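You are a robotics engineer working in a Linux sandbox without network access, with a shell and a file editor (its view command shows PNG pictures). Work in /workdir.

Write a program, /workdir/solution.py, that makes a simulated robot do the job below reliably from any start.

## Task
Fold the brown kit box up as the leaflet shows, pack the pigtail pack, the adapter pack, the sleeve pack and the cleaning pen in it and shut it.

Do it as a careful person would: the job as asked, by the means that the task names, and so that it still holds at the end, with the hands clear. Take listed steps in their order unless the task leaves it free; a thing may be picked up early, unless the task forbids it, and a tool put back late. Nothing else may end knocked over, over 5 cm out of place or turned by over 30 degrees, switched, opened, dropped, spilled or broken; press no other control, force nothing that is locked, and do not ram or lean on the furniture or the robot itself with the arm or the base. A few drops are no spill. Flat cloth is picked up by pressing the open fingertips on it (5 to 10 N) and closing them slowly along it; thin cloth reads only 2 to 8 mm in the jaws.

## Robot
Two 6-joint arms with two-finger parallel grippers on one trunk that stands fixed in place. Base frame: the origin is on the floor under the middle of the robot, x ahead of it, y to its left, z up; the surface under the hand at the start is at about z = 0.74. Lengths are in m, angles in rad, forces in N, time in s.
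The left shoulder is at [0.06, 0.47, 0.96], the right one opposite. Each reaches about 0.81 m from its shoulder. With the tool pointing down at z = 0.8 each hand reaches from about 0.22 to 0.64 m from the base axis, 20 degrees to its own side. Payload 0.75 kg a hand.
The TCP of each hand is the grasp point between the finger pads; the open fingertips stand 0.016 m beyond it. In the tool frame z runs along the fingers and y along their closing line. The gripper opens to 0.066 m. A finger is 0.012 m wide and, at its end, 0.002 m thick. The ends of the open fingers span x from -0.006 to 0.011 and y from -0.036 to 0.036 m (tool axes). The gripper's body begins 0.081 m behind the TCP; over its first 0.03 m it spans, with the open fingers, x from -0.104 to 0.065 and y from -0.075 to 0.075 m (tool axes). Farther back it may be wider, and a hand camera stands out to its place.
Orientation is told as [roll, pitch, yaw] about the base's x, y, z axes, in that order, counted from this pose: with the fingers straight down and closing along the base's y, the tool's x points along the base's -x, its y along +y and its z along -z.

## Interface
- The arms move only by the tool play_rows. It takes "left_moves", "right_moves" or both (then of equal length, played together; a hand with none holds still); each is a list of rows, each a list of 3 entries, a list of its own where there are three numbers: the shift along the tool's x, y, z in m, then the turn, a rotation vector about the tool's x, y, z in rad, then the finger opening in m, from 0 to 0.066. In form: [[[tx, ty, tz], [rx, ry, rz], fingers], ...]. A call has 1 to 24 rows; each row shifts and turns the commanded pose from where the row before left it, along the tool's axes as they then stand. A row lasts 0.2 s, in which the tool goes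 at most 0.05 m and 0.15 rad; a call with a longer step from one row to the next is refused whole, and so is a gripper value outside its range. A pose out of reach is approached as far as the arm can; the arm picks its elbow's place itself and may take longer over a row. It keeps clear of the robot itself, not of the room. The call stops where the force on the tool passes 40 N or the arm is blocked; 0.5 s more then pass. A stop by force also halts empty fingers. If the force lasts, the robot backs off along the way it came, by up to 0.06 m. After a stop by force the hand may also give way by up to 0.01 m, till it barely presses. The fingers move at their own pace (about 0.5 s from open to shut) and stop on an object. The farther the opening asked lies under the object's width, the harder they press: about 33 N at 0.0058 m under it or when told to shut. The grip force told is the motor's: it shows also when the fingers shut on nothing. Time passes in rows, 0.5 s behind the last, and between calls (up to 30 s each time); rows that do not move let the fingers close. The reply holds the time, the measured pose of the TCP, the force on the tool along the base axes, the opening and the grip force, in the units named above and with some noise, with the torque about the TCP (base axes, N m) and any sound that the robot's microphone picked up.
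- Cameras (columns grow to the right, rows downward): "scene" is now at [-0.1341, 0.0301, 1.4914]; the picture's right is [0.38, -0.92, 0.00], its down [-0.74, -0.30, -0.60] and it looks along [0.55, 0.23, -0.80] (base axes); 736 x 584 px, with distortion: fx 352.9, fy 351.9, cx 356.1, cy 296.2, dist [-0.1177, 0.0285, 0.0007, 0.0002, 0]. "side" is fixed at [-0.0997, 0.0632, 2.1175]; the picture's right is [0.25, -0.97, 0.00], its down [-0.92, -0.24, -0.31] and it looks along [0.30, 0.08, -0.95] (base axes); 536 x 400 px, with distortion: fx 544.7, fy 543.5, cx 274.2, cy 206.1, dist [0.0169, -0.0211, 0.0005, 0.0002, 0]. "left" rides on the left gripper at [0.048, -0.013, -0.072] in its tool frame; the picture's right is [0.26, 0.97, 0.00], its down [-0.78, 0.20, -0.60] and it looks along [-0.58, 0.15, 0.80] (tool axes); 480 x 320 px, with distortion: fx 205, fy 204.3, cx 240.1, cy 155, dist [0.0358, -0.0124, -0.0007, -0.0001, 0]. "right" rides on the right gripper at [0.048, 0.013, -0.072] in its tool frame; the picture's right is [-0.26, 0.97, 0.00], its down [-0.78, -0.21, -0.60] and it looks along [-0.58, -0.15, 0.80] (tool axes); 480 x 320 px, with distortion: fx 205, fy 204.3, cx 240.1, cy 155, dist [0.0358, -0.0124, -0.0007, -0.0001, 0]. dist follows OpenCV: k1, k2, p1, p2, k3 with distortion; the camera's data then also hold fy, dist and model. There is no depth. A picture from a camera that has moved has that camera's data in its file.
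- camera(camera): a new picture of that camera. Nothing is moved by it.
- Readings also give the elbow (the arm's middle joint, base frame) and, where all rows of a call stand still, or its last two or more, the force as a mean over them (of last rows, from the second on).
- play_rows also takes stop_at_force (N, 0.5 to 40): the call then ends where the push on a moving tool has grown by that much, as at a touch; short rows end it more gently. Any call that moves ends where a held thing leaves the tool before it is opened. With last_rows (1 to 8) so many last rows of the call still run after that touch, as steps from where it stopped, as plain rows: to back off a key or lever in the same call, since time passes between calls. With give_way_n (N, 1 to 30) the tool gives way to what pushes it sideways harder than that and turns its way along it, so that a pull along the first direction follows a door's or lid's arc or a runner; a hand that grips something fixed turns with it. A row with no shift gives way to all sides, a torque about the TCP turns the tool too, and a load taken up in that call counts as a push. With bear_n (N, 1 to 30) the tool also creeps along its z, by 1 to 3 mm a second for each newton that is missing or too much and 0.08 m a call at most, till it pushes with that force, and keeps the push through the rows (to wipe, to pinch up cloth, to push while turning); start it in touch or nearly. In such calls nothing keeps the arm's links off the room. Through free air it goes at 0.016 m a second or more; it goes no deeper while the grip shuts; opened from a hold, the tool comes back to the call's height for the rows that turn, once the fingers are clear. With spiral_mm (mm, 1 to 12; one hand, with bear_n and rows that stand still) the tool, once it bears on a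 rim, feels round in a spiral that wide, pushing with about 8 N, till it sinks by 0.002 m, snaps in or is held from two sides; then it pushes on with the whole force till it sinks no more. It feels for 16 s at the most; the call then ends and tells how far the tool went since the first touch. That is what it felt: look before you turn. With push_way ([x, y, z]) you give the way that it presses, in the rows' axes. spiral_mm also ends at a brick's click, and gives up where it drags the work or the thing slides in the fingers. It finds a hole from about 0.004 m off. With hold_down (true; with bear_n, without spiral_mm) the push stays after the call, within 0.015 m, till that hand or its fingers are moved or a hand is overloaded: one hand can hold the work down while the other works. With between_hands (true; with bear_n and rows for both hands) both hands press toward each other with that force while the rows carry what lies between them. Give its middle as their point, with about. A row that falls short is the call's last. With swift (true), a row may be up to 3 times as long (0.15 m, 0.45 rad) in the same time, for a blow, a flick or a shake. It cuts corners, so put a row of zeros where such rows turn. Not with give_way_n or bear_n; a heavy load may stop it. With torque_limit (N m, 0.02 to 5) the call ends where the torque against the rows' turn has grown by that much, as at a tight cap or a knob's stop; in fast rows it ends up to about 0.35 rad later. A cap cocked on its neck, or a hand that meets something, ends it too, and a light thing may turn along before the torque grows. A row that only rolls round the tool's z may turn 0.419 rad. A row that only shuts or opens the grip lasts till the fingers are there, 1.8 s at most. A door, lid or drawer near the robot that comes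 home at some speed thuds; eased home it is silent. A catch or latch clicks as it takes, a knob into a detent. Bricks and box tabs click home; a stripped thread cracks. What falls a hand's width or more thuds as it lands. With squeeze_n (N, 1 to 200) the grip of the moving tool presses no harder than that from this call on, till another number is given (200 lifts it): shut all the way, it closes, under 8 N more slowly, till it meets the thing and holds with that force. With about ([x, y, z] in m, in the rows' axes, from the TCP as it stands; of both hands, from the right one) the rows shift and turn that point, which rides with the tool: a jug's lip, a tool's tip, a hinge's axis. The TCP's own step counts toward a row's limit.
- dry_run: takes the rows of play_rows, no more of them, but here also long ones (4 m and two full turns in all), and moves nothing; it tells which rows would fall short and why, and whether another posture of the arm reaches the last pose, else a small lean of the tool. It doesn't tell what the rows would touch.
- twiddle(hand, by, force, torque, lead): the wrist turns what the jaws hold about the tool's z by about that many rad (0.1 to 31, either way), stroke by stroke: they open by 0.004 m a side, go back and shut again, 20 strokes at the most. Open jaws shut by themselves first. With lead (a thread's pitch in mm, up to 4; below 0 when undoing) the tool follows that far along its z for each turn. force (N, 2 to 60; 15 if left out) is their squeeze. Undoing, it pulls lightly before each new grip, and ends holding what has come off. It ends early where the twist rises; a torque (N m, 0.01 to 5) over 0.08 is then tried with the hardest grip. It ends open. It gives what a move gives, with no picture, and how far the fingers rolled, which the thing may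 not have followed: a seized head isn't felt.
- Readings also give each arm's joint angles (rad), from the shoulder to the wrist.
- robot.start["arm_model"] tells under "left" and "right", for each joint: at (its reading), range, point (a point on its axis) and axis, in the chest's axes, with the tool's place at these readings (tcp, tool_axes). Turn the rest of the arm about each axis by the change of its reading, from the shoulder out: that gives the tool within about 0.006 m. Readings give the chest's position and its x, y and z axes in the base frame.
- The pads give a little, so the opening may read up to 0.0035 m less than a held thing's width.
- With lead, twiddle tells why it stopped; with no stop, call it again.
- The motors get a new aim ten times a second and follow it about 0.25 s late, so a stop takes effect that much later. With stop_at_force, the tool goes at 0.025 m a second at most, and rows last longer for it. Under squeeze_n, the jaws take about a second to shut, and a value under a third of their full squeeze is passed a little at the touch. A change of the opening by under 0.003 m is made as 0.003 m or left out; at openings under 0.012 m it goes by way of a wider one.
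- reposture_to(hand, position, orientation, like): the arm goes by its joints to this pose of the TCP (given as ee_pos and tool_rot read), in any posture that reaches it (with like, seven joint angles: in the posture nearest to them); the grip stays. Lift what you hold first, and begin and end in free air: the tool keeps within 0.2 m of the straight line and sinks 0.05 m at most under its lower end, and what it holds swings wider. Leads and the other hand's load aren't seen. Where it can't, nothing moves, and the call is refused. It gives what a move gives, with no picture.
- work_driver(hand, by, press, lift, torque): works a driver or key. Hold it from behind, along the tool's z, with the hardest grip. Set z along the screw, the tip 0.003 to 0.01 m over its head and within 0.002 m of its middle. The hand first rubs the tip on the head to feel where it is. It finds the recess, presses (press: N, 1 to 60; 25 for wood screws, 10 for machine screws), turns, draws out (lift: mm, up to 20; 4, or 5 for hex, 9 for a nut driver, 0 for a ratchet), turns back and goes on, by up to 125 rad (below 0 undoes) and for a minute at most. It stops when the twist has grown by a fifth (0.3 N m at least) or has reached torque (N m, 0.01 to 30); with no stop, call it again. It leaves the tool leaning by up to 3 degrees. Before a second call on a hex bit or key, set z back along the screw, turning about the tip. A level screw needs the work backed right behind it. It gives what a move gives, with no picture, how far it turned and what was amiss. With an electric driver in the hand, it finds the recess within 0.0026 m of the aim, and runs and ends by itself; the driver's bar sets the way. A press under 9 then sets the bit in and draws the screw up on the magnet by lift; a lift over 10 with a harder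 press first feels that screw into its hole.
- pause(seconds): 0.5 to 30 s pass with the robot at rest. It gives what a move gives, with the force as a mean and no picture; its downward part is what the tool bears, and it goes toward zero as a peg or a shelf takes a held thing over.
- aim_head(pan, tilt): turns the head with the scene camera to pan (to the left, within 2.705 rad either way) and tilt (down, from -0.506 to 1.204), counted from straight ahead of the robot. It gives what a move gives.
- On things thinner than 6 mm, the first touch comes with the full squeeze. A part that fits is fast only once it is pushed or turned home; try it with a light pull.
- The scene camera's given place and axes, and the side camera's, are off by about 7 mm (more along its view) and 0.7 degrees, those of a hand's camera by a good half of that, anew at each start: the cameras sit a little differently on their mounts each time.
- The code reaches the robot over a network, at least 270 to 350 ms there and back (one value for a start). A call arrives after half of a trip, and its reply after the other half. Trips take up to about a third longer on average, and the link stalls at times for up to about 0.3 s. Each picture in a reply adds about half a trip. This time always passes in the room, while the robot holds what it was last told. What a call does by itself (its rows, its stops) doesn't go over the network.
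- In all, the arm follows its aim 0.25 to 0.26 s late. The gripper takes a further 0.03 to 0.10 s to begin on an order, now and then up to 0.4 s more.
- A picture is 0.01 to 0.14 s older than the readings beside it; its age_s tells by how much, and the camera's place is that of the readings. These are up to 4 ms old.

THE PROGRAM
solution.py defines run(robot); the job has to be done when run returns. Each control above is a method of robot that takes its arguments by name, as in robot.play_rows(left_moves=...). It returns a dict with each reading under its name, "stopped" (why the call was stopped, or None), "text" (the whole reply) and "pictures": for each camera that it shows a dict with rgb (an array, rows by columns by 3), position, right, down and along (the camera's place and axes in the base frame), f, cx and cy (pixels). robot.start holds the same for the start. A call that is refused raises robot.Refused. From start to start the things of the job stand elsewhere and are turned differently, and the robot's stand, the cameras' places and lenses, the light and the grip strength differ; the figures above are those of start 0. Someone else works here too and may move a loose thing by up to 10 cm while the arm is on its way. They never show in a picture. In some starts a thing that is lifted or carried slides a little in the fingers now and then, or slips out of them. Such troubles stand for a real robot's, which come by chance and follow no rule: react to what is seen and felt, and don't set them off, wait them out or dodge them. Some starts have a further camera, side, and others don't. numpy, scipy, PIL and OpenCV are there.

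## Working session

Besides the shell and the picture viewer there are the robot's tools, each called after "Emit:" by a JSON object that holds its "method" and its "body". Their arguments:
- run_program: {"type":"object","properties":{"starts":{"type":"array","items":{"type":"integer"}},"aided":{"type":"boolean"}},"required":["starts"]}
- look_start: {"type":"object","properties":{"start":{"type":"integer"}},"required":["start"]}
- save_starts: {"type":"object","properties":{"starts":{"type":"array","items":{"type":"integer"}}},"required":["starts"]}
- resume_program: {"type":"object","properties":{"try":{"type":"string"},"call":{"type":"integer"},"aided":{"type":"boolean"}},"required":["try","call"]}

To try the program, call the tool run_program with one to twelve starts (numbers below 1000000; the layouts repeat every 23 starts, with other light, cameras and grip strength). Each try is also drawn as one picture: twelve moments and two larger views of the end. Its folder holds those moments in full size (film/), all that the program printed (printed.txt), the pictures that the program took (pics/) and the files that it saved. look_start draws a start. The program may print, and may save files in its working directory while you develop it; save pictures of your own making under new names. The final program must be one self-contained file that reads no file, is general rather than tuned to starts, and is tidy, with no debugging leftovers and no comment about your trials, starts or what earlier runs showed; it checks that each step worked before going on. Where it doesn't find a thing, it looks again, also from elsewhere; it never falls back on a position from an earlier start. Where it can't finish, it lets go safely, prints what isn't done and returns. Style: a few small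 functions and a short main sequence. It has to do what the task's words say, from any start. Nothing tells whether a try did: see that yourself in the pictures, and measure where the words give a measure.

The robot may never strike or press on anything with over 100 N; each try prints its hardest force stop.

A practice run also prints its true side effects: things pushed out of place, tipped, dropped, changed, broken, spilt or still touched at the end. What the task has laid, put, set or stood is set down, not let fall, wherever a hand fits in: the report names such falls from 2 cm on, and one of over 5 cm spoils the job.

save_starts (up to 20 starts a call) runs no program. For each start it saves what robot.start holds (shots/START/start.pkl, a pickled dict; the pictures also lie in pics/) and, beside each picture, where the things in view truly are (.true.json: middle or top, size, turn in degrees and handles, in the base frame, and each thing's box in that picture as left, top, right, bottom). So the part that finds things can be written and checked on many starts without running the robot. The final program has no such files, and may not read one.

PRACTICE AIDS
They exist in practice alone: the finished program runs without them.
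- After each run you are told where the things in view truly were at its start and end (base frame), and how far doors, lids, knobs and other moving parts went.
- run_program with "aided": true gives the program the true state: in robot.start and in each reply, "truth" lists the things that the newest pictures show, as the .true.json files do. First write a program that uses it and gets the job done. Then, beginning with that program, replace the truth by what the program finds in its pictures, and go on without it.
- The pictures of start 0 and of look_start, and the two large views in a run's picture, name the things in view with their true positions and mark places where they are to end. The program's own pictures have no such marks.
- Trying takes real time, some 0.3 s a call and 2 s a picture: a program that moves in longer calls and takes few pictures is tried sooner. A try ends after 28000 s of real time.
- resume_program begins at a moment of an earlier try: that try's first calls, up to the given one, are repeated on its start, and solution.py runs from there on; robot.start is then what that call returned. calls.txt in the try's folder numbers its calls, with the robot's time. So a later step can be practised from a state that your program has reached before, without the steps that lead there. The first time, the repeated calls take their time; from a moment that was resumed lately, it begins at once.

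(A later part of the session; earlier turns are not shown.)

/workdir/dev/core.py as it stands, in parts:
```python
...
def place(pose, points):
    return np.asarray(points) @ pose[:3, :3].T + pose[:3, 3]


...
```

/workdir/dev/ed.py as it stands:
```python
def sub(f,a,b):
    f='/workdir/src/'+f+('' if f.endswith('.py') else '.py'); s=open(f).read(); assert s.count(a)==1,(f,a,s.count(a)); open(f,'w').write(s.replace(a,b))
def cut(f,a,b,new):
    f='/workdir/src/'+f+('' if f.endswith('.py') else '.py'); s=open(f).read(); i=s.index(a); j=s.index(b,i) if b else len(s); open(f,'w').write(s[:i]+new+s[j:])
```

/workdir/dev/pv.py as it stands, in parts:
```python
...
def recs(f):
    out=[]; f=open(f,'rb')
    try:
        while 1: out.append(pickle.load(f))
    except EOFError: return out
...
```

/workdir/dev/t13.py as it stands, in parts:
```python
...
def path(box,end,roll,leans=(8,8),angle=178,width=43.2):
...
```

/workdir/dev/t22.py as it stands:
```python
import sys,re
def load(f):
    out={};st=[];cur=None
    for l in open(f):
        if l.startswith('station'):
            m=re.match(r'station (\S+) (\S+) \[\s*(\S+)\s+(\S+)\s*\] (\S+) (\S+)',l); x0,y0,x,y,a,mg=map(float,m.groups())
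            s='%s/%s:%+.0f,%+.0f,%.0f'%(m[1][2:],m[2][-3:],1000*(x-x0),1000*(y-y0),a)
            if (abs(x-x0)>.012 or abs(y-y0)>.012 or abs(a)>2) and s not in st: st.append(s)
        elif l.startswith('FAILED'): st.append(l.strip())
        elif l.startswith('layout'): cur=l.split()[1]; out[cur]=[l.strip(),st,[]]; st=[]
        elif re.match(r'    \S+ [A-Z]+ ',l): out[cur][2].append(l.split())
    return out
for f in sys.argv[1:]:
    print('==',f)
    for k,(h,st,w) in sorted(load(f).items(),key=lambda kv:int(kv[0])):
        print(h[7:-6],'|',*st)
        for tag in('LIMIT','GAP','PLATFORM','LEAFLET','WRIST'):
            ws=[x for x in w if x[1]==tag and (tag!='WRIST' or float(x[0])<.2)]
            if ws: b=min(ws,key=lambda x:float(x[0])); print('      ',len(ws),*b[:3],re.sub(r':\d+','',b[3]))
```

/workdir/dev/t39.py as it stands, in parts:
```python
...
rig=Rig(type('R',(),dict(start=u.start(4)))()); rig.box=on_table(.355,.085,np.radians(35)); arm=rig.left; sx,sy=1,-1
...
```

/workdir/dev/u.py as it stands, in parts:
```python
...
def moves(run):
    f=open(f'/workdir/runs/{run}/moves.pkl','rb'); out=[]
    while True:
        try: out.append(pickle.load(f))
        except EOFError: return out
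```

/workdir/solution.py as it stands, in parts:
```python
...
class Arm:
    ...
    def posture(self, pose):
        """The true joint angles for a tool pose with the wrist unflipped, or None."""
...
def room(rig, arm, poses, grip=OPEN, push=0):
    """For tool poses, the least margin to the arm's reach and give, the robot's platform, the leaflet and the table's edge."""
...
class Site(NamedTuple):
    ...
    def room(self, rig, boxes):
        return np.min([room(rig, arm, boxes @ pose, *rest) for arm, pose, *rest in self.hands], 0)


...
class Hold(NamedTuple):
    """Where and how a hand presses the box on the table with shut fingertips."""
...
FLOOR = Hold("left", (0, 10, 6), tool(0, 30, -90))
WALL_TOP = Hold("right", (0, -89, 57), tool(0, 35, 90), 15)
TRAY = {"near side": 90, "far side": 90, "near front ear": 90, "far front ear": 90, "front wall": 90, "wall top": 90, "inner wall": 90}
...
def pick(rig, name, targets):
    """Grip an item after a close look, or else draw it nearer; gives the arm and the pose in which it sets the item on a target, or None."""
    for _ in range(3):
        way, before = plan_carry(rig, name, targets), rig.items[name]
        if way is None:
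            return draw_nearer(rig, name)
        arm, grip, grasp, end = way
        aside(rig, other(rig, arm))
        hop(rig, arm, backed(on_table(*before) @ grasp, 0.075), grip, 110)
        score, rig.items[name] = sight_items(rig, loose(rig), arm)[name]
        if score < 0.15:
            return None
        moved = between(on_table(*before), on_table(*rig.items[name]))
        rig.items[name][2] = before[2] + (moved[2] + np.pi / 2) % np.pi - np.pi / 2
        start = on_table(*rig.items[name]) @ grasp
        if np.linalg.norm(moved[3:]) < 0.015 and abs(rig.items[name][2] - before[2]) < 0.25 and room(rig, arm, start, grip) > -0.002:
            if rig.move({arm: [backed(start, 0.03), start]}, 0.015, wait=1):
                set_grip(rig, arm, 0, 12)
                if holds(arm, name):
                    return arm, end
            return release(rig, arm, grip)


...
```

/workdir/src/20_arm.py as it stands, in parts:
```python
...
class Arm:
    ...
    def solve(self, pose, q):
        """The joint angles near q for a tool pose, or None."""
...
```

View /workdir/dev/a.png

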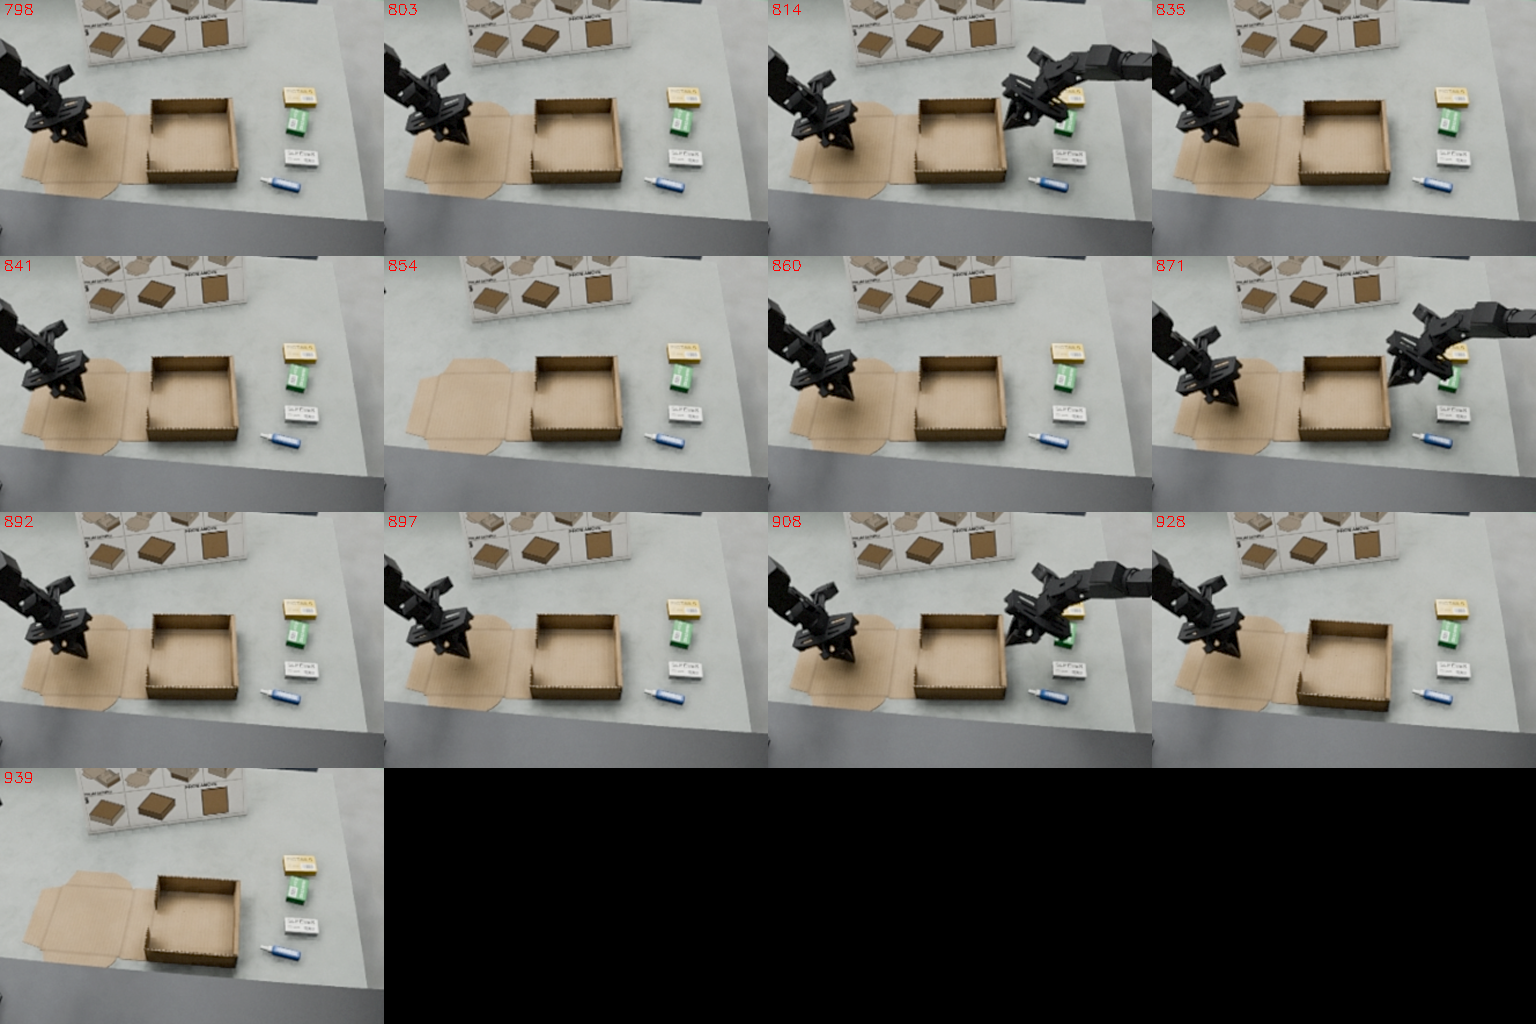

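```bash
cd /workdir; cat src/05_debug.py | head -60; sed -n 1,140p src/20_arm.py
```

```text
import pickle, os, time
import numpy as np
np.set_printoptions(suppress=True, linewidth=220, precision=4)
AIDED = [False]; TRUTH = {}
def debug(*a):
    with open('log.txt', 'a') as f: print(*a, file=f)
def plain(o):
    if isinstance(o, (list, tuple)): return [plain(i) for i in o]
    if isinstance(o, dict): return {k: plain(v) for k, v in o.items()}
    if type(o).__name__ == 'View': return dict(view=1, rgb=o.rgb, pose=o.pose, arm=o.arm.name if o.arm else None, q=o.q, f=o.focus[0], fy=o.focus[1], cx=o.centre[0], cy=o.centre[1], dist=o.dist)
    if type(o).__name__ == 'Arm': return dict(o.__dict__)
    return o
def keep(name, o): pickle.dump(plain(o), open(name + '.pkl', 'wb'))
SHORT = {'left side':'Ls','right side':'Rs','left front ear':'LFe','right front ear':'RFe','left back ear':'LBe','right back ear':'RBe','front wall':'FW','wall top':'WT','inner wall':'IW','back wall':'BW','lid':'Lid','left lid wing':'Lw','right lid wing':'Rw','lid flap':'Fl'}
LAST = {}
def truth_line(truth):
    """the box and the folds that changed since they were last told"""
    out = []
    for t in truth or []:
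        n = t['name'].replace('brown kit box', '').strip()
        if n == '': out.insert(0, '[%.3f %.3f %d%s]' % (*t['centre'][:2], t['yaw'], ' tilt %d' % t['tilt'] if t['tilt'] else ''))
        elif n in SHORT and abs(t['now'] - LAST.get(n, 0)) > 2.5: out.append('%s=%.0f' % (SHORT[n], t['now'])); LAST[n] = t['now']
    return ' '.join(out)
def truth_box(rig): return truth_line(rig.seen.get('truth'))
def tips(arm, base): return [(place(np.linalg.inv(base) @ arm.pose, (0, s * arm.width / 2, TIP)) * 1000).round().astype(int) for s in ((-1, 1) if arm.width > .003 else (0,))]
def snap(rig, tag, arm, base=None, cams=('scene',)):
    T = {}
    if rig.robot.start.get('truth'):
        for c in cams + (arm.name,):
            r = rig.robot.camera(camera=c); rig.heard += r['text']
            if 'heard' in r['text']: debug('   camera', r['text'][-60:])
            for t in r.get('truth') or []: T[t['name']] = t
    base = rig.box if base is None else base
    debug('%4.0f' % rig.reply['time_s'], tag, truth_line(list(T.values())), *tips(arm, base), 'F', (base[:3, :3].T @ arm.force).round().astype(int), 'w%.1f' % (arm.width * 1000), (rig.reply['stopped'] or '')[:80], *[l for l in rig.reply['text'].split('\n') if 'sound' in l or 'heard' in l or 'reach' in l])
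def things(rig):
    inv = np.linalg.inv(rig.box)
    debug([(t['name'][:3], (1000 * place(inv, t['centre'])).round().tolist(), t['yaw'], t['tilt']) for t in rig.robot.camera(camera='scene').get('truth') or [] if 'box' not in t['name']])
def save_rig(rig, name='rig'):
    pickle.dump(dict(arms=[dict(a.__dict__) for a in rig.arms], rest={k: v for k, v in rig.__dict__.items() if k not in ('robot', 'arms', 'left', 'right', 'seen', 'site', 'holder')}), open(name + '.pkl', 'wb'))
    debug('saved', name, 'at time', getattr(rig, 'reply', {}).get('time_s'))
def load_rig(robot, blob):
    import base64, zlib
    d = min((pickle.loads(zlib.decompress(base64.b64decode(b))) for b in blob.split(',')), key=lambda d: sum(np.abs(np.array(robot.start[a['name'] + '_joint angles'])[JOINTS] - a['q']).sum() for a in d['arms']))
    rig = Rig.__new__(Rig); rig.robot = robot; rig.site = rig.holder = None; rig.__dict__.update(d['rest']); rig.folds = {'back wall': 0, 'lid': 0, **rig.folds}
    rig.arms = [Arm.__new__(Arm) for _ in range(2)]
    for a, s in zip(rig.arms, d['arms']): a.kept_off = 0; a.lead = np.zeros(6); a.bias = np.zeros(6); a.__dict__.update(s)
    rig.left, rig.right = rig.arms
    return rig
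def log(rig, rows, options):
    if rig.reply['stopped'] or 'reach' in rig.reply['text']: debug('   STOP', rig.reply['time_s'], rig.reply['stopped'], *[l for l in rig.reply['text'].split('\n') if 'reach' in l])
    with open('moves.pkl', 'ab') as f:
        pickle.dump(dict(box=rig.box, t=rig.reply['time_s'], stopped=rig.reply['stopped'], text=rig.reply['text'], options=options, n={k: len(v) for k, v in rows.items()}, arms={a.name: dict(q=a.q, bias=a.bias, aim=a.aim, slack=a.slack, push=a.push, command=a.command, force=a.force, pose=a.pose, bend=a.bend, grip=a.grip, width=a.width) for a in rig.arms}, rest=dict(box=rig.box, folds=rig.folds, items=rig.items, packed=rig.packed)), f)
def log_look(rig, reply, view):
    rig.seen = reply
    with open('looks.pkl', 'ab') as f:
        pickle.dump(dict(t=getattr(rig, 'reply', {}).get('time_s'), key=int(view.rgb.sum()), box=rig.box, folds=dict(rig.folds), truth=reply.get('truth'), arm=view.arm.name if view.arm else None, pose=view.pose, leaflet=rig.leaflet), f)


# ---------------------------------------------------------------- arms

JOINTS = [0, 1, 3, 4, 5, 6]
SLACK = np.array([2.9, 11.3, 7.3, 2.5, 3.5, 2]) * 1e-3  # how far each joint trails its command
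STIFFNESS = np.array([43, 265, 227, 78, 37, 10.4])  # N m per rad
FIRM = 12  # beyond this downward push, in N, a change of the push takes up no more slack
PLATFORM = (0.175, 0.85)  # the x and z within which the robot's own platform lies


def hand_points(poses, grip):
    """The outermost points of the fingers, the gripper's body and the wrist at tool poses."""
    hand = np.array([(x, s * y, z) for s in (-1, 1) for x, y, z in (
        (0, grip / 2 + 0.002, TIP), (0, grip / 2 + 0.031, -0.033), (0.03, grip / 2 + 0.037, -0.06), (-0.03, grip / 2 + 0.037, -0.06),
        (0, 0.08, -0.08), (0.065, 0.03, -0.08), (-0.104, 0.03, -0.08), (0, 0.04, -0.2))])
    return hand @ np.swapaxes(poses[..., :3, :3], -1, -2) + poses[..., None, :3, 3]


def stop_row(reply):
    """How many rows of a stopped call were played to their end."""
    found = re.search(r"row (\d+)", reply["stopped"])
    return int(found.group(1)) - 1 if found else 0


class Mark(NamedTuple):
    """A true tool pose, the force that the fingertips are to put on things there, and the opening."""
    pose: np.ndarray
    push: np.ndarray = np.zeros(3)
    grip: float = None

    def toward(self, other, part):
        step = between(self.pose, other.pose)
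        grip = None if other.grip is None else self.grip + (other.grip - self.grip) * part
        return Mark(self.pose @ nudge(step * part), self.push + (other.push - self.push) * part, grip)


class Arm:
    """One arm's kinematics, with the errors of its readings and what it was last told."""

    def __init__(self, name, reading):
        model = reading["arm_model"][name]
        chest = np.array(reading["chest position"])
        self.name = name
        self.axes = unit(np.array(model["axis"])[JOINTS])
        self.points = np.array(model["point"])[JOINTS] + chest
        self.rest = np.array(model["at"])[JOINTS]
        self.limits = np.array(model["range"])[JOINTS]
        self.home = frame(turn(turn_of(np.transpose(model["tool_axes"]))), model["tcp"] + chest)
        self.offset, self.bias = np.zeros((2, 6))
        self.grip = OPEN
        self.read(reading)
        self.mount = np.linalg.solve(self.read_pose, camera_pose(reading["pictures"][name]))
        self.restart()

    def chain(self, q):
        """The tool's pose, the joints' axes and a point on each."""
        pose, axes, points = np.eye(4), [], []
        for axis, point, angle in zip(self.axes, self.points, q - self.rest):
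            axes.append(pose[:3, :3] @ axis)
            points.append(place(pose, point))
            pose = pose @ hinge(axis, point, angle)
        return pose @ self.home, np.array(axes), np.array(points)

    def solve(self, pose, q):
        """The joint angles near q for a tool pose, or None."""
        for _ in range(40):
            now, axes, points = self.chain(q)
            miss = np.r_[turn_of(pose[:3, :3] @ now[:3, :3].T), pose[:3, 3] - now[:3, 3]]
            if np.abs(miss).max() < 2e-5:
                return q
            jac = np.c_[axes, np.cross(axes, now[:3, 3] - points)].T
            step = np.linalg.solve(jac.T @ jac + 1e-6 * np.eye(6), jac.T @ miss)
            q = q + step * min(1, 0.4 / np.abs(step).max())
        return None

    def read(self, reading):
        rotation = Rotation.from_euler("xyz", reading[self.name + "_tool_rot"]).as_matrix()
        self.read_pose = frame(rotation @ tool(), reading[self.name + "_ee_pos"])
        self.q = np.array(reading[self.name + "_joint angles"])[JOINTS]
        finer = self.solve(self.read_pose, self.q)
        if finer is not None and np.abs(finer - self.q).max() < 0.02:
            self.q = finer
        self.force = np.array(reading[self.name + "_force"])
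        self.width, self.grip_force = reading[self.name + "_grip_width"], reading[self.name + "_grip_force"]

    def restart(self):
        """The commanded pose is the measured one: at the start and after a stop."""
        self.slack, self.bend, self.lead = np.zeros((3, 6))
        self.push, self.kept_off = np.zeros(3), 0
        self.catch_up()

    def catch_up(self):
        """Reckon the commanded pose from the measured one."""
        self.command, self.aim = self.chain(self.q + self.lead)[0], self.q

    def learn(self):
        """At rest in free air, what the joints fall short by tells how much more to lead them."""
        if not self.kept_off:
            self.bias = self.bias + 0.3 * np.clip(self.aim - self.q, -0.025, 0.025)

    @property
    def pose(self):
        """Where the tool truly is."""
        return self.chain(self.q + self.offset)[0]

    @property
    def goal(self):
        """Where the tool is meant to be."""
        return self.chain(self.aim + self.offset)[0]

    def within_limits(self, q):
        return q is not None and np.all(np.abs(q - self.offset - self.limits.mean(1)) < np.ptp(self.limits, axis=1) / 2 - 0.04)

    def posture(self, pose):
        """The true joint angles for a tool pose with the wrist unflipped, or None."""
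        for spin in (0, 2, -2):
            q = self.solve(pose, np.r_[self.rest[:3], 0, 1.2, spin])
            if q is not None:
                q[5] = (q[5] + np.pi) % (2 * np.pi) - np.pi
                if self.within_limits(q) and q[4] > 0.15:
                    return q
        return None

    def at_ease(self, pose):
        """Whether a pose is reached with the wrist neither stretched out nor rolled to its end."""
        q = self.posture(pose)
        return q is not None and q[4] > 0.2 and abs(q[5]) < 2.7

    def plan(self, marks, step):
        """Joint readings, pushes and openings, row by row, on straight lines through marks."""
        last, q, path = Mark(self.goal, self.push, self.grip), self.aim + self.offset, []
        for mark in marks:
            mark = mark if isinstance(mark, Mark) else Mark(mark)
            mark = mark._replace(grip=last.grip if mark.grip is None else mark.grip)
            leg = self.straight(q, last, mark, step) or [(joints, mark.push, mark.grip) for joints in self.swing(q, mark.pose)]
            last, q = mark, leg[-1][0]
            path += [(joints - self.offset, push, grip) for joints, push, grip in leg]
        return path
```

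```bash
cd /workdir; sed -n 140,270p src/20_arm.py; cat > dev/t43.py <<'E'
"""presses on the wall top: where the right fingertips are, before the slide and at its end"""
import sys,glob,os
sys.path.insert(0,'/workdir/dev')
from pv import *
np.set_printoptions(suppress=True,linewidth=200)
for d in sorted(sum((glob.glob('/workdir/runs/%s_*'%r) for r in sys.argv[1:]),[])):
    M=recs(d+'/moves.pkl'); out=[]
    for k,m in enumerate(M[:-3]):
        a=m['arms']['right']; n=M[k+1]['arms']['right']
        if m['rest']['folds'].get('front wall')!=90 or m['rest']['folds'].get('back wall',0)>5: continue
        tip=lambda s,b:1000*C.place(np.linalg.solve(b,s['pose']),C.Z*C.TIP)
        p=tip(a,m['box'])
        if abs(a['push'][2]+7.5)<.01 and abs(p[0])<25 and p[1]<-70:
            q=tip(n,m['box']); e=tip(M[k+2]['arms']['right'],m['box'])
            out.append('%d:y%d z%d F%d>z%d'%(m['t'],q[1],q[2],n['force'][2],e[2]))
    print(os.path.basename(d)[9:],*out,sep=' | ')
E
python3 dev/t43.py 126 127 129
```

```text
    def straight(self, q, start, end, step):
        """The rows from one mark to the next, or None where the joints can't follow or the turn is wide."""
        turning, shift = np.linalg.norm(between(start.pose, end.pose).reshape(2, 3), axis=1)
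        count, leg = 1 + int(max(shift / step, turning / min(0.12, 16 * step), np.linalg.norm(end.push - start.push) / 3.1)), []
        for part in np.arange(1, count + 1) / count:
            now = start.toward(end, part)
            q = self.solve(now.pose, q)
            if turning > 1.5 or not self.within_limits(q):
                return None
            leg.append((q, now.push, now.grip))
        return leg

    def swing(self, q, pose):
        """Rows for a wide turn in free air: it goes by the joints, so that the wrist turns the right way round, and arches a little."""
        def arched(part):
            joints = q + part * (end - q)
            over = self.chain(joints)[0]
            over[2, 3] = max(over[2, 3], np.interp(part, (0, 1), heights) + 0.025 * np.sin(np.pi * part))
            higher = self.solve(over, joints)
            return higher if self.within_limits(higher) else joints

        end = self.posture(pose)
        heights = [self.chain(q)[0][2, 3], pose[2, 3]]
        if end is None or min(heights) < TABLE + 0.075:
            raise Failed(f"the {self.name} hand does not reach {pose[:3, 3].round(3)}")
        poses = [self.chain(arched(part))[0] for part in np.linspace(0, 1, 9)]
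        steps = np.array([between(a, b) for a, b in zip(poses, poses[1:])])
        count = 1 + int(8 * np.linalg.norm(steps.reshape(-1, 2, 3) / [[0.13], [0.038]], axis=2).max())
        return [arched(part) for part in np.arange(1, count + 1) / count]

    def row(self, q, push, grip):
        """The row that takes the joints to q, led by their slack, by the shoulder's sag and by what a push bends them."""
        pose, axes, points = self.chain(q)
        levers = np.cross(axes, place(pose, Z * TIP) - points)
        bend = levers @ push / STIFFNESS
        self.slack = np.clip(self.slack + (q - self.aim + (bend - self.bend) * (push[2] > -FIRM)) / 0.003, -1, 1)
        self.bend, self.push, self.grip = bend, push, grip
        self.lead = bend + self.slack * SLACK + self.bias
        reach = np.linalg.norm(place(pose, Z * -0.1)[:2] - points[1, :2])
        self.lead[1] += (reach - 0.37) * (0.03 * self.slack[1] - 0.047) - 0.003
        command = self.chain(q + self.lead)[0]
        nearest = min((x for x, _, z in hand_points(command, grip) if z < PLATFORM[1]), default=1)
        self.kept_off = max(0, min(PLATFORM[0] + 0.005 - nearest, pose[0, 3] - command[0, 3] + 0.01))
        command[0, 3] += self.kept_off
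        step = between(self.command, command)
        step *= min(1, 0.049 / (np.linalg.norm(step[3:]) + 1e-9), 0.149 / (np.linalg.norm(step[:3]) + 1e-9))
        self.command, self.aim = self.command @ nudge(step), q
        return [step[3:].tolist(), step[:3].tolist(), float(self.grip)]


class Rig:
    """The robot: its two arms, its cameras and what is known of the box."""

    def __init__(self, robot):
        self.robot = robot
        self.left, self.right = self.arms = [Arm(name, robot.start) for name in ("left", "right")]
        self.head_error = np.eye(4)
        self.box, self.folds = on_table(0.35, 0.15, 0), {"back wall": 0, "lid": 0}
        self.leaflet, self.edges, self.items, self.packed = None, None, {}, set()
        self.site = self.holder = None
        self.heard = ""

    def note(self, reply):
        self.reply = reply
        self.heard += reply["text"]
        for arm in self.arms:
            arm.read(reply)
        return reply

    def move(self, paths, step=0.035, wait=0, **options):
        """Take each arm through its poses. Tells whether the way was gone without a stop."""
        plans = {arm: arm.plan(marks, step) for arm, marks in paths.items()}
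        count = max(map(len, plans.values())) + wait
        for first in range(0, count, 24):
            rows = {arm.name + "_moves": [arm.row(*plan[min(k, len(plan) - 1)]) for k in range(first, min(first + 24, count))]
                    for arm, plan in plans.items()}
            reply = self.note(self.robot.play_rows(**rows, **options))
            log(self, rows, options)
            if reply["stopped"]:
                return self.resume({arm: plan[min(first + stop_row(reply), len(plan) - 1):] for arm, plan in plans.items()}, step, wait)
            if "out of reach" in reply["text"]:
                self.regain(plans)
                self.reply = reply
                return False
        return True

    def resume(self, rest, step, wait):
        """A stop slackens both arms, so a hand that held presses again. If the stop came from a press, the move goes on with a lighter one."""
        reply = self.reply
        eased = [arm for arm in self.arms if arm.name + " hand" in reply["stopped"] and arm.push[2] < (-FIRM if arm in rest else 0)]
        holding = {arm: [(arm.aim, arm.push, arm.grip)] for arm in self.arms if arm not in rest and arm.push.any()}
        for arm in self.arms:
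            arm.restart()
        holding, rest = ({arm: [Mark(arm.chain(q + arm.offset)[0], push * (0.85 if arm in eased else 1), grip) for q, push, grip in plan]
                          for arm, plan in plans.items()} for plans in (holding, rest))
        if holding:
            self.move(holding, 0.004)
        self.reply = reply
        return bool(eased) and self.move(rest, 1.5 * step, wait)

    def regain(self, moved):
        """After a row that fell short, only free air tells where the command is."""
        for arm in moved:
            arm.catch_up()
        if any(arm.push.any() for arm in moved):
            self.move({arm: [arm.goal, frame(position=0.05 * Z) @ arm.goal] for arm in moved}, 0.01, wait=2)
            self.regain(moved)

    def go(self, arm, *poses, grip=None, step=0.035, wait=0):
        """Move one arm through free air, where it shows if the robot has taken back the command after an overload."""
        arm.grip = arm.grip if grip is None else grip
        if not self.move({arm: poses}, step, wait):
            raise Failed(f"the {arm.name} hand was stopped on its way: {self.reply['stopped'] or 'out of reach'}")
        if np.linalg.norm((arm.pose - arm.goal)[:3, 3]) > 0.03:
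            debug('   out of step', arm.name, (arm.pose - arm.goal)[:3, 3])
            arm.catch_up()

    def look(self, arm=None):
        """A picture from a hand, or from the head."""
        name = arm.name if arm else "scene"
        reply = self.robot.camera(camera=name)
        picture, self.heard = reply["pictures"][name], self.heard + reply["text"]
        view = View(picture, arm.pose @ arm.mount if arm else camera_pose(picture) @ self.head_error, arm)
        log_look(self, reply, view)
        return view
186 | 709:y-90 z54 F17>z58 | 905:y-86 z55 F16>z57 | 1158:y-86 z55 F20>z55 | 1187:y-87 z55 F20>z55
187 | 687:y-108 z21 F2>z36 | 726:y-90 z52 F20>z58 | 905:y-88 z53 F22>z55 | 1211:y-89 z53 F22>z58 | 1225:y-90 z53 F22>z52
189 | 999:y-90 z53 F18>z56 | 1192:y-89 z54 F22>z55 | 1477:y-91 z53 F19>z58 | 1492:y-89 z55 F21>z56 | 1505:y-89 z55 F19>z55
190 | 848:y-91 z53 F17>z56 | 893:y-89 z55 F19>z55 | 1148:y-85 z56 F20>z58 | 1516:y-87 z56 F18>z59 | 1529:y-89 z56 F17>z56
191 | 730:y-89 z55 F19>z57 | 908:y-88 z56 F22>z56 | 1247:y-88 z55 F19>z55 | 1277:y-89 z56 F24>z56
192 | 777:y-91 z52 F19>z55 | 976:y-87 z55 F20>z56 | 1286:y-90 z55 F20>z58 | 1300:y-90 z55 F17>z55
193 | 792:y-90 z53 F17>z55 | 1000:y-86 z55 F20>z56 | 1279:y-87 z54 F19>z57 | 1293:y-88 z54 F24>z54
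194 | 797:y-101 z27 F2>z53 | 835:y-90 z52 F13>z55 | 1045:y-89 z53 F18>z52 | 1305:y-88 z54 F22>z57 | 1320:y-90 z52 F23>z52
195 | 726:y-100 z30 F2>z55 | 903:y-88 z55 F17>z55 | 1233:y-88 z55 F19>z58 | 1246:y-89 z54 F22>z54
196 | 706:y-102 z30 F1>z56 | 904:y-86 z55 F18>z58 | 1210:y-88 z56 F19>z59 | 1224:y-88 z55 F20>z55
257
280
197 | 840:y-90 z51 F16>z54 | 1027:y-86 z54 F19>z53 | 1347:y-87 z54 F19>z54 | 1377:y-86 z54 F19>z56 | 1390:y-88 z54 F17>z54
200 | 838:y-92 z51 F17>z33 | 878:y-91 z51 F18>z49 | 917:y-87 z54 F16>z60 | 1226:y-88 z54 F22>z56 | 1532:y-88 z55 F19>z57 | 1546:y-89 z54 F21>z54
205 | 724:y-103 z30 F3>z54
219 | 717:y-89 z55 F18>z57 | 763:y-90 z54 F17>z58 | 955:y-86 z56 F19>z57 | 989:y-87 z56 F18>z57 | 1294:y-86 z56 F18>z59 | 1307:y-88 z56 F16>z56
303 | 1328:y-88 z53 F18>z36 | 1368:y-90 z53 F21>z55 | 1467:y-89 z53 F19>z57 | 1603:y-89 z53 F20>z56 | 1814:y-88 z53 F21>z58 | 1830:y-89 z53 F21>z53
326
349 | 1306:y-88 z53 F17>z39 | 1347:y-90 z53 F21>z55 | 1383:y-90 z52 F21>z55 | 1496:y-88 z52 F22>z52 | 1635:y-90 z53 F23>z53 | 1816:y-88 z52 F20>z58 | 1832:y-89 z53 F22>z53
372 | 1220:y-88 z53 F18>z41 | 1260:y-89 z53 F20>z57 | 1385:y-90 z53 F20>z57 | 1518:y-89 z53 F19>z58
198 | 838:y-89 z54 F18>z57 | 1057:y-86 z55 F19>z55 | 1102:y-88 z55 F21>z57 | 1395:y-88 z55 F21>z56 | 1409:y-88 z54 F22>z54
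199 | 911:y-90 z54 F17>z56 | 1157:y-87 z55 F20>z56 | 1557:y-88 z55 F21>z58 | 1571:y-89 z55 F22>z55
201 | 846:y-90 z52 F17>z55 | 1048:y-88 z53 F23>z55 | 1442:y-89 z54 F23>z57 | 1457:y-89 z54 F22>z54
202 | 953:y-100 z29 F2>z55 | 1001:y-99 z32 F1>z57 | 1187:y-86 z55 F23>z55 | 1232:y-89 z55 F19>z57 | 1535:y-88 z55 F18>z58 | 1549:y-90 z54 F21>z54
203 | 851:y-83 z68 F5>z65 | 1662:y-75 z71 F13>z68 | 2089:y-79 z68 F9>z68 | 2126:y-80 z69 F12>z69 | 2163:y-81 z68 F11>z68 | 2199:y-80 z69 F10>z69 | 2231:y-81 z68 F6>z67
204 | 965:y-109 z18 F2>z35 | 1006:y-92 z52 F18>z56 | 1195:y-92 z53 F21>z55 | 1414:y-91 z53 F22>z56 | 1504:y-88 z55 F19>z57 | 1519:y-90 z54 F22>z54
206 | 1035:y-91 z53 F19>z55 | 1223:y-89 z55 F18>z54 | 1535:y-88 z55 F20>z57 | 1549:y-88 z55 F22>z55
207 | 975:y-89 z53 F18>z56 | 1183:y-86 z55 F18>z58 | 1452:y-88 z55 F19>z55 | 1484:y-89 z53 F18>z53
208 | 766:y-88 z53 F18>z55 | 810:y-86 z54 F18>z57 | 1013:y-88 z55 F18>z56 | 1326:y-87 z55 F23>z60 | 1340:y-89 z54 F20>z54
395 | 1290:y-88 z53 F18>z37 | 1331:y-91 z53 F23>z55 | 1452:y-91 z53 F20>z58 | 1581:y-90 z53 F21>z60 | 1713:y-86 z53 F21>z57 | 1729:y-87 z53 F21>z53
418 | 1208:y-87 z54 F17>z43 | 1250:y-91 z54 F22>z58 | 1390:y-92 z54 F19>z57 | 1561:y-89 z54 F19>z54 | 1704:y-90 z54 F17>z58 | 1721:y-89 z54 F19>z54
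441
```

```bash
cd /workdir/dev; python3 - <<'E'
from ed import *
sub('65_front','WALL_TOP = Hold("right", (0, -89, 57)','WALL_TOP = Hold("right", (0, -87.5, 57)')
sub('70_pack','''        if np.linalg.norm(moved[3:]) < 0.015 and abs(rig.items[name][2] - before[2]) < 0.25 and room(rig, arm, start, grip) > -0.002:
''','''        as_planned = np.linalg.norm(moved[3:]) < 0.015 and abs(rig.items[name][2] - before[2]) < 0.25
        if as_planned and room(rig, arm, start, grip) > -0.002 and arm.posture(start) is not None:
''')
E
cd ..; ./mk.py >/dev/null; (timeout 400 python3 dev/fake.py 0 1 4 6 12 16 > /tmp/f1.txt & timeout 400 python3 dev/fake.py 17 18 19 20 21 22 > /tmp/f2.txt; wait); cat /tmp/f1.txt /tmp/f2.txt > /tmp/f.txt; python3 dev/t22.py /tmp/f.txt | tail -14; ./mk.py final; python3 dev/lint.py; diff old/solution_130.py solution.py; rm -rf old/src_131; cp -r src old/src_131
```

```text
== /tmp/f.txt
0 about 954 s pigR sleR cleR adaR cleR pigR sleR  |
1 about 910 s cleR adaR sleR cleR pigR  |
       3 0.128 WRIST r press<hold<bring<place_blank
4 about 1043 s cleR sleR pigL adaR sleR cleR  | 345/195:+25,-220,10 399/195:-20,-150,30 36/.19:+10,-140,30 375/.11:+55,+40,20
6 about 961 s adaR sleR draw-pig pigR cleR sleL adaR  |
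12 about 928 s pigR pigR adaR cleR sleR  | 399/195:-20,-20,5 399/195:-30,-30,10
16 about 913 s draw-cle cleR pigR adaR sleR  | 399/195:-30,-30,30
17 about 916 s cleR adaR cleR sleR pigR  |
18 about 932 s adaR sleR sleR pigR cleR adaR  |
19 about 892 s adaR cleR pigR sleR  |
20 about 932 s adaR cleR sleR cleR adaR pigR  |
21 about 921 s pigR adaR cleR sleR  | 399/195:-10,+30,0
22 about 972 s draw-pig pigR sleR adaR adaR pigR sleR cleR  |
long calibrate 39
long swing_lid 29
unused def run
undefined set()
1333c1333
< WALL_TOP = Hold("right", (0, -89, 57), tool(0, 35, 90), 15)
---
> WALL_TOP = Hold("right", (0, -87.5, 57), tool(0, 35, 90), 15)
1591c1591,1592
<         if np.linalg.norm(moved[3:]) < 0.015 and abs(rig.items[name][2] - before[2]) < 0.25 and room(rig, arm, start, grip) > -0.002:
---
>         as_planned = np.linalg.norm(moved[3:]) < 0.015 and abs(rig.items[name][2] - before[2]) < 0.25
>         if as_planned and room(rig, arm, start, grip) > -0.002 and arm.posture(start) is not None:
```

Emit:
{"method": "run_program", "body": {"starts": [223,224,225,226,227,228,229,230,231,236,242,464]}}

```text
start 223: the program ran to its end; ended at 2227 s after 1080 calls; force stops 0; side effects: none; picture: runs/131_start223/film.png
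truly, at the start (base frame, m): brown kit box middle [0.315, 0.001, 0.741], turned 33.0 degrees; pigtail pack middle [0.495, -0.264, 0.75], turned -128.0 degrees; brown kit box inside top [0.314, 0.002, 0.743], turned 33.0 degrees; adapter pack middle [0.395, -0.274, 0.751], turned 164.0 degrees; sleeve pack middle [0.306, -0.285, 0.749], turned 156.0 degrees; cleaning pen middle [0.225, -0.226, 0.749], turned -98.0 degrees; brown kit box left side middle [0.215, -0.063, 0.741], turned to 0.0 degrees (shut 90.0, open 0.0); brown kit box front wall middle [0.379, -0.099, 0.741], turned to -0.0 degrees (shut 90.0, open 0.0); brown kit box back wall middle [0.251, 0.1, 0.741], turned to -0.0 degrees (shut 90.0, open 0.0); brown kit box left front ear middle [0.279, -0.162, 0.741], turned to -0.0 degrees (shut 90.0, open 0.0); brown kit box left back ear middle [0.152, 0.036, 0.741], turned to 0.0 degrees (shut 90.0, open 0.0); brown kit box wall top middle [0.395, -0.124, 0.741], turned to -0.0 degrees (shut 90.0, open 0.0); brown kit box right side middle [0.414, 0.064, 0.741], turned to 0.0 degrees (shut 90.0, open 0.0); brown kit box inner wall middle [0.411, -0.149, 0.741], turned to -0.0 degrees (shut 90.0, open 0.0); brown kit box right front ear middle [0.478, -0.035, 0.741], turned to -0.0 degrees (shut 90.0, open 0.0); brown kit box right back ear middle [0.351, 0.163, 0.741], turned to 0.0 degrees (shut 90.0, open 0.0)
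truly, at the end (base frame, m): brown kit box middle [0.38, -0.105, 0.741], turned -1.0 degrees; pigtail pack middle [0.344, -0.127, 0.753], turned -92.0 degrees; brown kit box inside top [0.38, -0.103, 0.743], turned -1.0 degrees; adapter pack middle [0.348, -0.055, 0.754], turned 89.0 degrees; sleeve pack middle [0.423, -0.135, 0.752], turned 88.0 degrees; cleaning pen middle [0.394, -0.063, 0.752], turned 87.0 degrees; brown kit box wall top middle [0.378, -0.194, 0.795], turned to 80.2 degrees (shut 90.0, open 0.0); brown kit box left front ear middle [0.315, -0.192, 0.768], turned to 89.6 degrees (shut 90.0, open 0.0); brown kit box front wall middle [0.378, -0.197, 0.768], turned to 89.5 degrees (shut 90.0, open 0.0); brown kit box lid flap middle [0.378, -0.185, 0.773], turned to 87.5 degrees (shut 90.0, open 0.0); brown kit box inner wall middle [0.378, -0.19, 0.77], turned to 98.9 degrees (shut 90.0, open 0.0); brown kit box right front ear middle [0.44, -0.195, 0.768], turned to 89.6 degrees (shut 90.0, open 0.0); brown kit box left lid wing middle [0.294, -0.1, 0.774], turned to 94.3 degrees (shut 90.0, open 0.0); brown kit box left side middle [0.288, -0.103, 0.768], turned to 89.3 degrees (shut 90.0, open 0.0); brown kit box lid middle [0.38, -0.098, 0.795], turned to 92.2 degrees (shut 90.0, open 0.0); brown kit box right lid wing middle [0.465, -0.103, 0.774], turned to 93.5 degrees (shut 90.0, open 0.0)
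truly, parts that move: brown kit box left side turns from 90 (shut) to 0 (open) degrees: 0 at the start, 0 to 138.7 on the way, 89.3 at the end; brown kit box front wall turns from 90 (shut) to 0 (open) degrees: -0 at the start, -0.1 to 95.1 on the way, 89.5 at the end; brown kit box back wall turns from 90 (shut) to 0 (open) degrees: -0 at the start, -1.1 to 90.4 on the way, 87.6 at the end; brown kit box left front ear turns from 90 (shut) to 0 (open) degrees: -0 at the start, -7.1 to 116.5 on the way, 89.6 at the end; brown kit box left back ear turns from 90 (shut) to 0 (open) degrees: 0 at the start, -7.1 to 168.7 on the way, 89.7 at the end; brown kit box wall top turns from 90 (shut) to 0 (open) degrees: -0 at the start, -0.2 to 81.1 on the way, 80.2 at the end; brown kit box right side turns from 90 (shut) to 0 (open) degrees: 0 at the start, 0 to 134.6 on the way, 89.3 at the end; brown kit box inner wall turns from 90 (shut) to 0 (open) degrees: -0 at the start, -0.2 to 120.2 on the way, 98.9 at the end
Could not lock the front wall: the front wall does not stay up.
Could not lock the front wall: the front wall does not stay up.
Could not lock the front wall: the front wall does not stay up.
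The box is folded, packed and shut.

start 224: the program ran to its end; ended at 1564 s after 758 calls; force stops 2, the hardest at 40 N; side effects: none; picture: runs/131_start224/film.png
truly, at the start (base frame, m): brown kit box middle [0.393, 0.194, 0.741], turned 7.0 degrees; pigtail pack middle [0.543, -0.183, 0.75], turned -88.0 degrees; brown kit box inside top [0.393, 0.195, 0.743], turned 7.0 degrees; adapter pack middle [0.51, -0.056, 0.751], turned -81.0 degrees; sleeve pack middle [0.407, -0.178, 0.749], turned -158.0 degrees; cleaning pen middle [0.24, -0.052, 0.749], turned -89.0 degrees; brown kit box left front ear middle [0.29, 0.063, 0.741], turned to -0.0 degrees (shut 90.0, open 0.0); brown kit box front wall middle [0.407, 0.076, 0.741], turned to -0.0 degrees (shut 90.0, open 0.0); brown kit box wall top middle [0.411, 0.046, 0.741], turned to -0.0 degrees (shut 90.0, open 0.0); brown kit box left side middle [0.276, 0.18, 0.741], turned to 0.0 degrees (shut 90.0, open 0.0); brown kit box inner wall middle [0.414, 0.017, 0.741], turned to -0.0 degrees (shut 90.0, open 0.0); brown kit box right front ear middle [0.524, 0.091, 0.741], turned to -0.0 degrees (shut 90.0, open 0.0); brown kit box right side middle [0.511, 0.207, 0.741], turned to 0.0 degrees (shut 90.0, open 0.0); brown kit box left back ear middle [0.263, 0.297, 0.741], turned to 0.0 degrees (shut 90.0, open 0.0); brown kit box back wall middle [0.38, 0.311, 0.741], turned to -0.0 degrees (shut 90.0, open 0.0); brown kit box right back ear middle [0.497, 0.324, 0.741], turned to 0.0 degrees (shut 90.0, open 0.0)
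truly, at the end (base frame, m): brown kit box middle [0.372, -0.103, 0.741], turned 1.0 degrees; pigtail pack middle [0.337, -0.13, 0.753], turned -89.0 degrees; brown kit box inside top [0.372, -0.102, 0.743], turned 1.0 degrees; adapter pack middle [0.339, -0.055, 0.754], turned -89.0 degrees; sleeve pack middle [0.417, -0.135, 0.752], turned -90.0 degrees; cleaning pen middle [0.38, -0.072, 0.752], turned 90.0 degrees; brown kit box wall top middle [0.374, -0.192, 0.794], turned to 92.7 degrees (shut 90.0, open 0.0); brown kit box left front ear middle [0.312, -0.193, 0.768], turned to 89.6 degrees (shut 90.0, open 0.0); brown kit box front wall middle [0.374, -0.195, 0.768], turned to 89.5 degrees (shut 90.0, open 0.0); brown kit box lid flap middle [0.374, -0.184, 0.772], turned to 87.2 degrees (shut 90.0, open 0.0); brown kit box inner wall middle [0.374, -0.188, 0.768], turned to 86.6 degrees (shut 90.0, open 0.0); brown kit box right front ear middle [0.436, -0.19, 0.768], turned to 89.6 degrees (shut 90.0, open 0.0); brown kit box left lid wing middle [0.286, -0.102, 0.774], turned to 93.5 degrees (shut 90.0, open 0.0); brown kit box left side middle [0.28, -0.105, 0.768], turned to 89.5 degrees (shut 90.0, open 0.0); brown kit box lid middle [0.372, -0.096, 0.794], turned to 92.5 degrees (shut 90.0, open 0.0)
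truly, parts that move: brown kit box left front ear turns from 90 (shut) to 0 (open) degrees: -0 at the start, -8.2 to 120.5 on the way, 89.6 at the end; brown kit box front wall turns from 90 (shut) to 0 (open) degrees: -0 at the start, -0 to 92.2 on the way, 89.5 at the end; brown kit box wall top turns from 90 (shut) to 0 (open) degrees: -0 at the start, -0.2 to 117.6 on the way, 92.7 at the end; brown kit box left side turns from 90 (shut) to 0 (open) degrees: 0 at the start, 0 to 139.3 on the way, 89.5 at the end; brown kit box inner wall turns from 90 (shut) to 0 (open) degrees: -0 at the start, -1.4 to 106.3 on the way, 86.6 at the end; brown kit box right front ear turns from 90 (shut) to 0 (open) degrees: -0 at the start, -1.2 to 123.4 on the way, 89.6 at the end; brown kit box right side turns from 90 (shut) to 0 (open) degrees: 0 at the start, 0 to 134.9 on the way, 89.5 at the end; brown kit box left back ear turns from 90 (shut) to 0 (open) degrees: 0 at the start, -8.2 to 163.3 on the way, 89.5 at the end
The box is folded, packed and shut.

start 225: the program ran to its end; ended at 1483 s after 735 calls; force stops 1, the hardest at 40 N; side effects: none; picture: runs/131_start225/film.png
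truly, at the start (base frame, m): brown kit box middle [0.326, 0.26, 0.741], turned -12.0 degrees; pigtail pack middle [0.436, -0.112, 0.75], turned 100.0 degrees; brown kit box inside top [0.326, 0.261, 0.743], turned -12.0 degrees; adapter pack middle [0.461, 0.004, 0.751], turned -71.0 degrees; sleeve pack middle [0.232, -0.024, 0.749], turned 168.0 degrees; cleaning pen middle [0.266, -0.146, 0.749], turned 127.0 degrees; brown kit box right side middle [0.442, 0.236, 0.741], turned to 0.0 degrees (shut 90.0, open 0.0); brown kit box right back ear middle [0.465, 0.351, 0.741], turned to 0.0 degrees (shut 90.0, open 0.0); brown kit box back wall middle [0.349, 0.376, 0.741], turned to -0.0 degrees (shut 90.0, open 0.0); brown kit box right front ear middle [0.418, 0.121, 0.741], turned to -0.0 degrees (shut 90.0, open 0.0); leaflet middle [0.686, 0.303, 0.873], turned -74.0 degrees; brown kit box front wall middle [0.302, 0.144, 0.741], turned to -0.0 degrees (shut 90.0, open 0.0); brown kit box wall top middle [0.296, 0.115, 0.741], turned to -0.0 degrees (shut 90.0, open 0.0); brown kit box right lid wing middle [0.478, 0.468, 0.741], turned to 0.0 degrees (shut 90.0, open 0.0); brown kit box left side middle [0.21, 0.283, 0.741], turned to 0.0 degrees (shut 90.0, open 0.0); brown kit box inner wall middle [0.29, 0.086, 0.741], turned to -0.0 degrees (shut 90.0, open 0.0)
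truly, at the end (base frame, m): brown kit box middle [0.37, -0.098, 0.741], turned -1.0 degrees; pigtail pack middle [0.331, -0.128, 0.753], turned 88.0 degrees; brown kit box inside top [0.37, -0.096, 0.743], turned -1.0 degrees; adapter pack middle [0.334, -0.058, 0.754], turned -92.0 degrees; sleeve pack middle [0.412, -0.132, 0.752], turned 90.0 degrees; cleaning pen middle [0.376, -0.067, 0.752], turned 88.0 degrees; brown kit box wall top middle [0.368, -0.186, 0.795], turned to 90.3 degrees (shut 90.0, open 0.0); brown kit box left front ear middle [0.306, -0.186, 0.768], turned to 89.6 degrees (shut 90.0, open 0.0); brown kit box front wall middle [0.368, -0.19, 0.768], turned to 89.5 degrees (shut 90.0, open 0.0); brown kit box lid flap middle [0.368, -0.178, 0.773], turned to 87.4 degrees (shut 90.0, open 0.0); brown kit box inner wall middle [0.368, -0.183, 0.768], turned to 88.9 degrees (shut 90.0, open 0.0); brown kit box right front ear middle [0.431, -0.187, 0.768], turned to 89.6 degrees (shut 90.0, open 0.0); brown kit box left lid wing middle [0.284, -0.093, 0.774], turned to 93.9 degrees (shut 90.0, open 0.0); brown kit box lid middle [0.37, -0.091, 0.795], turned to 92.3 degrees (shut 90.0, open 0.0); brown kit box left side middle [0.278, -0.097, 0.768], turned to 89.3 degrees (shut 90.0, open 0.0)
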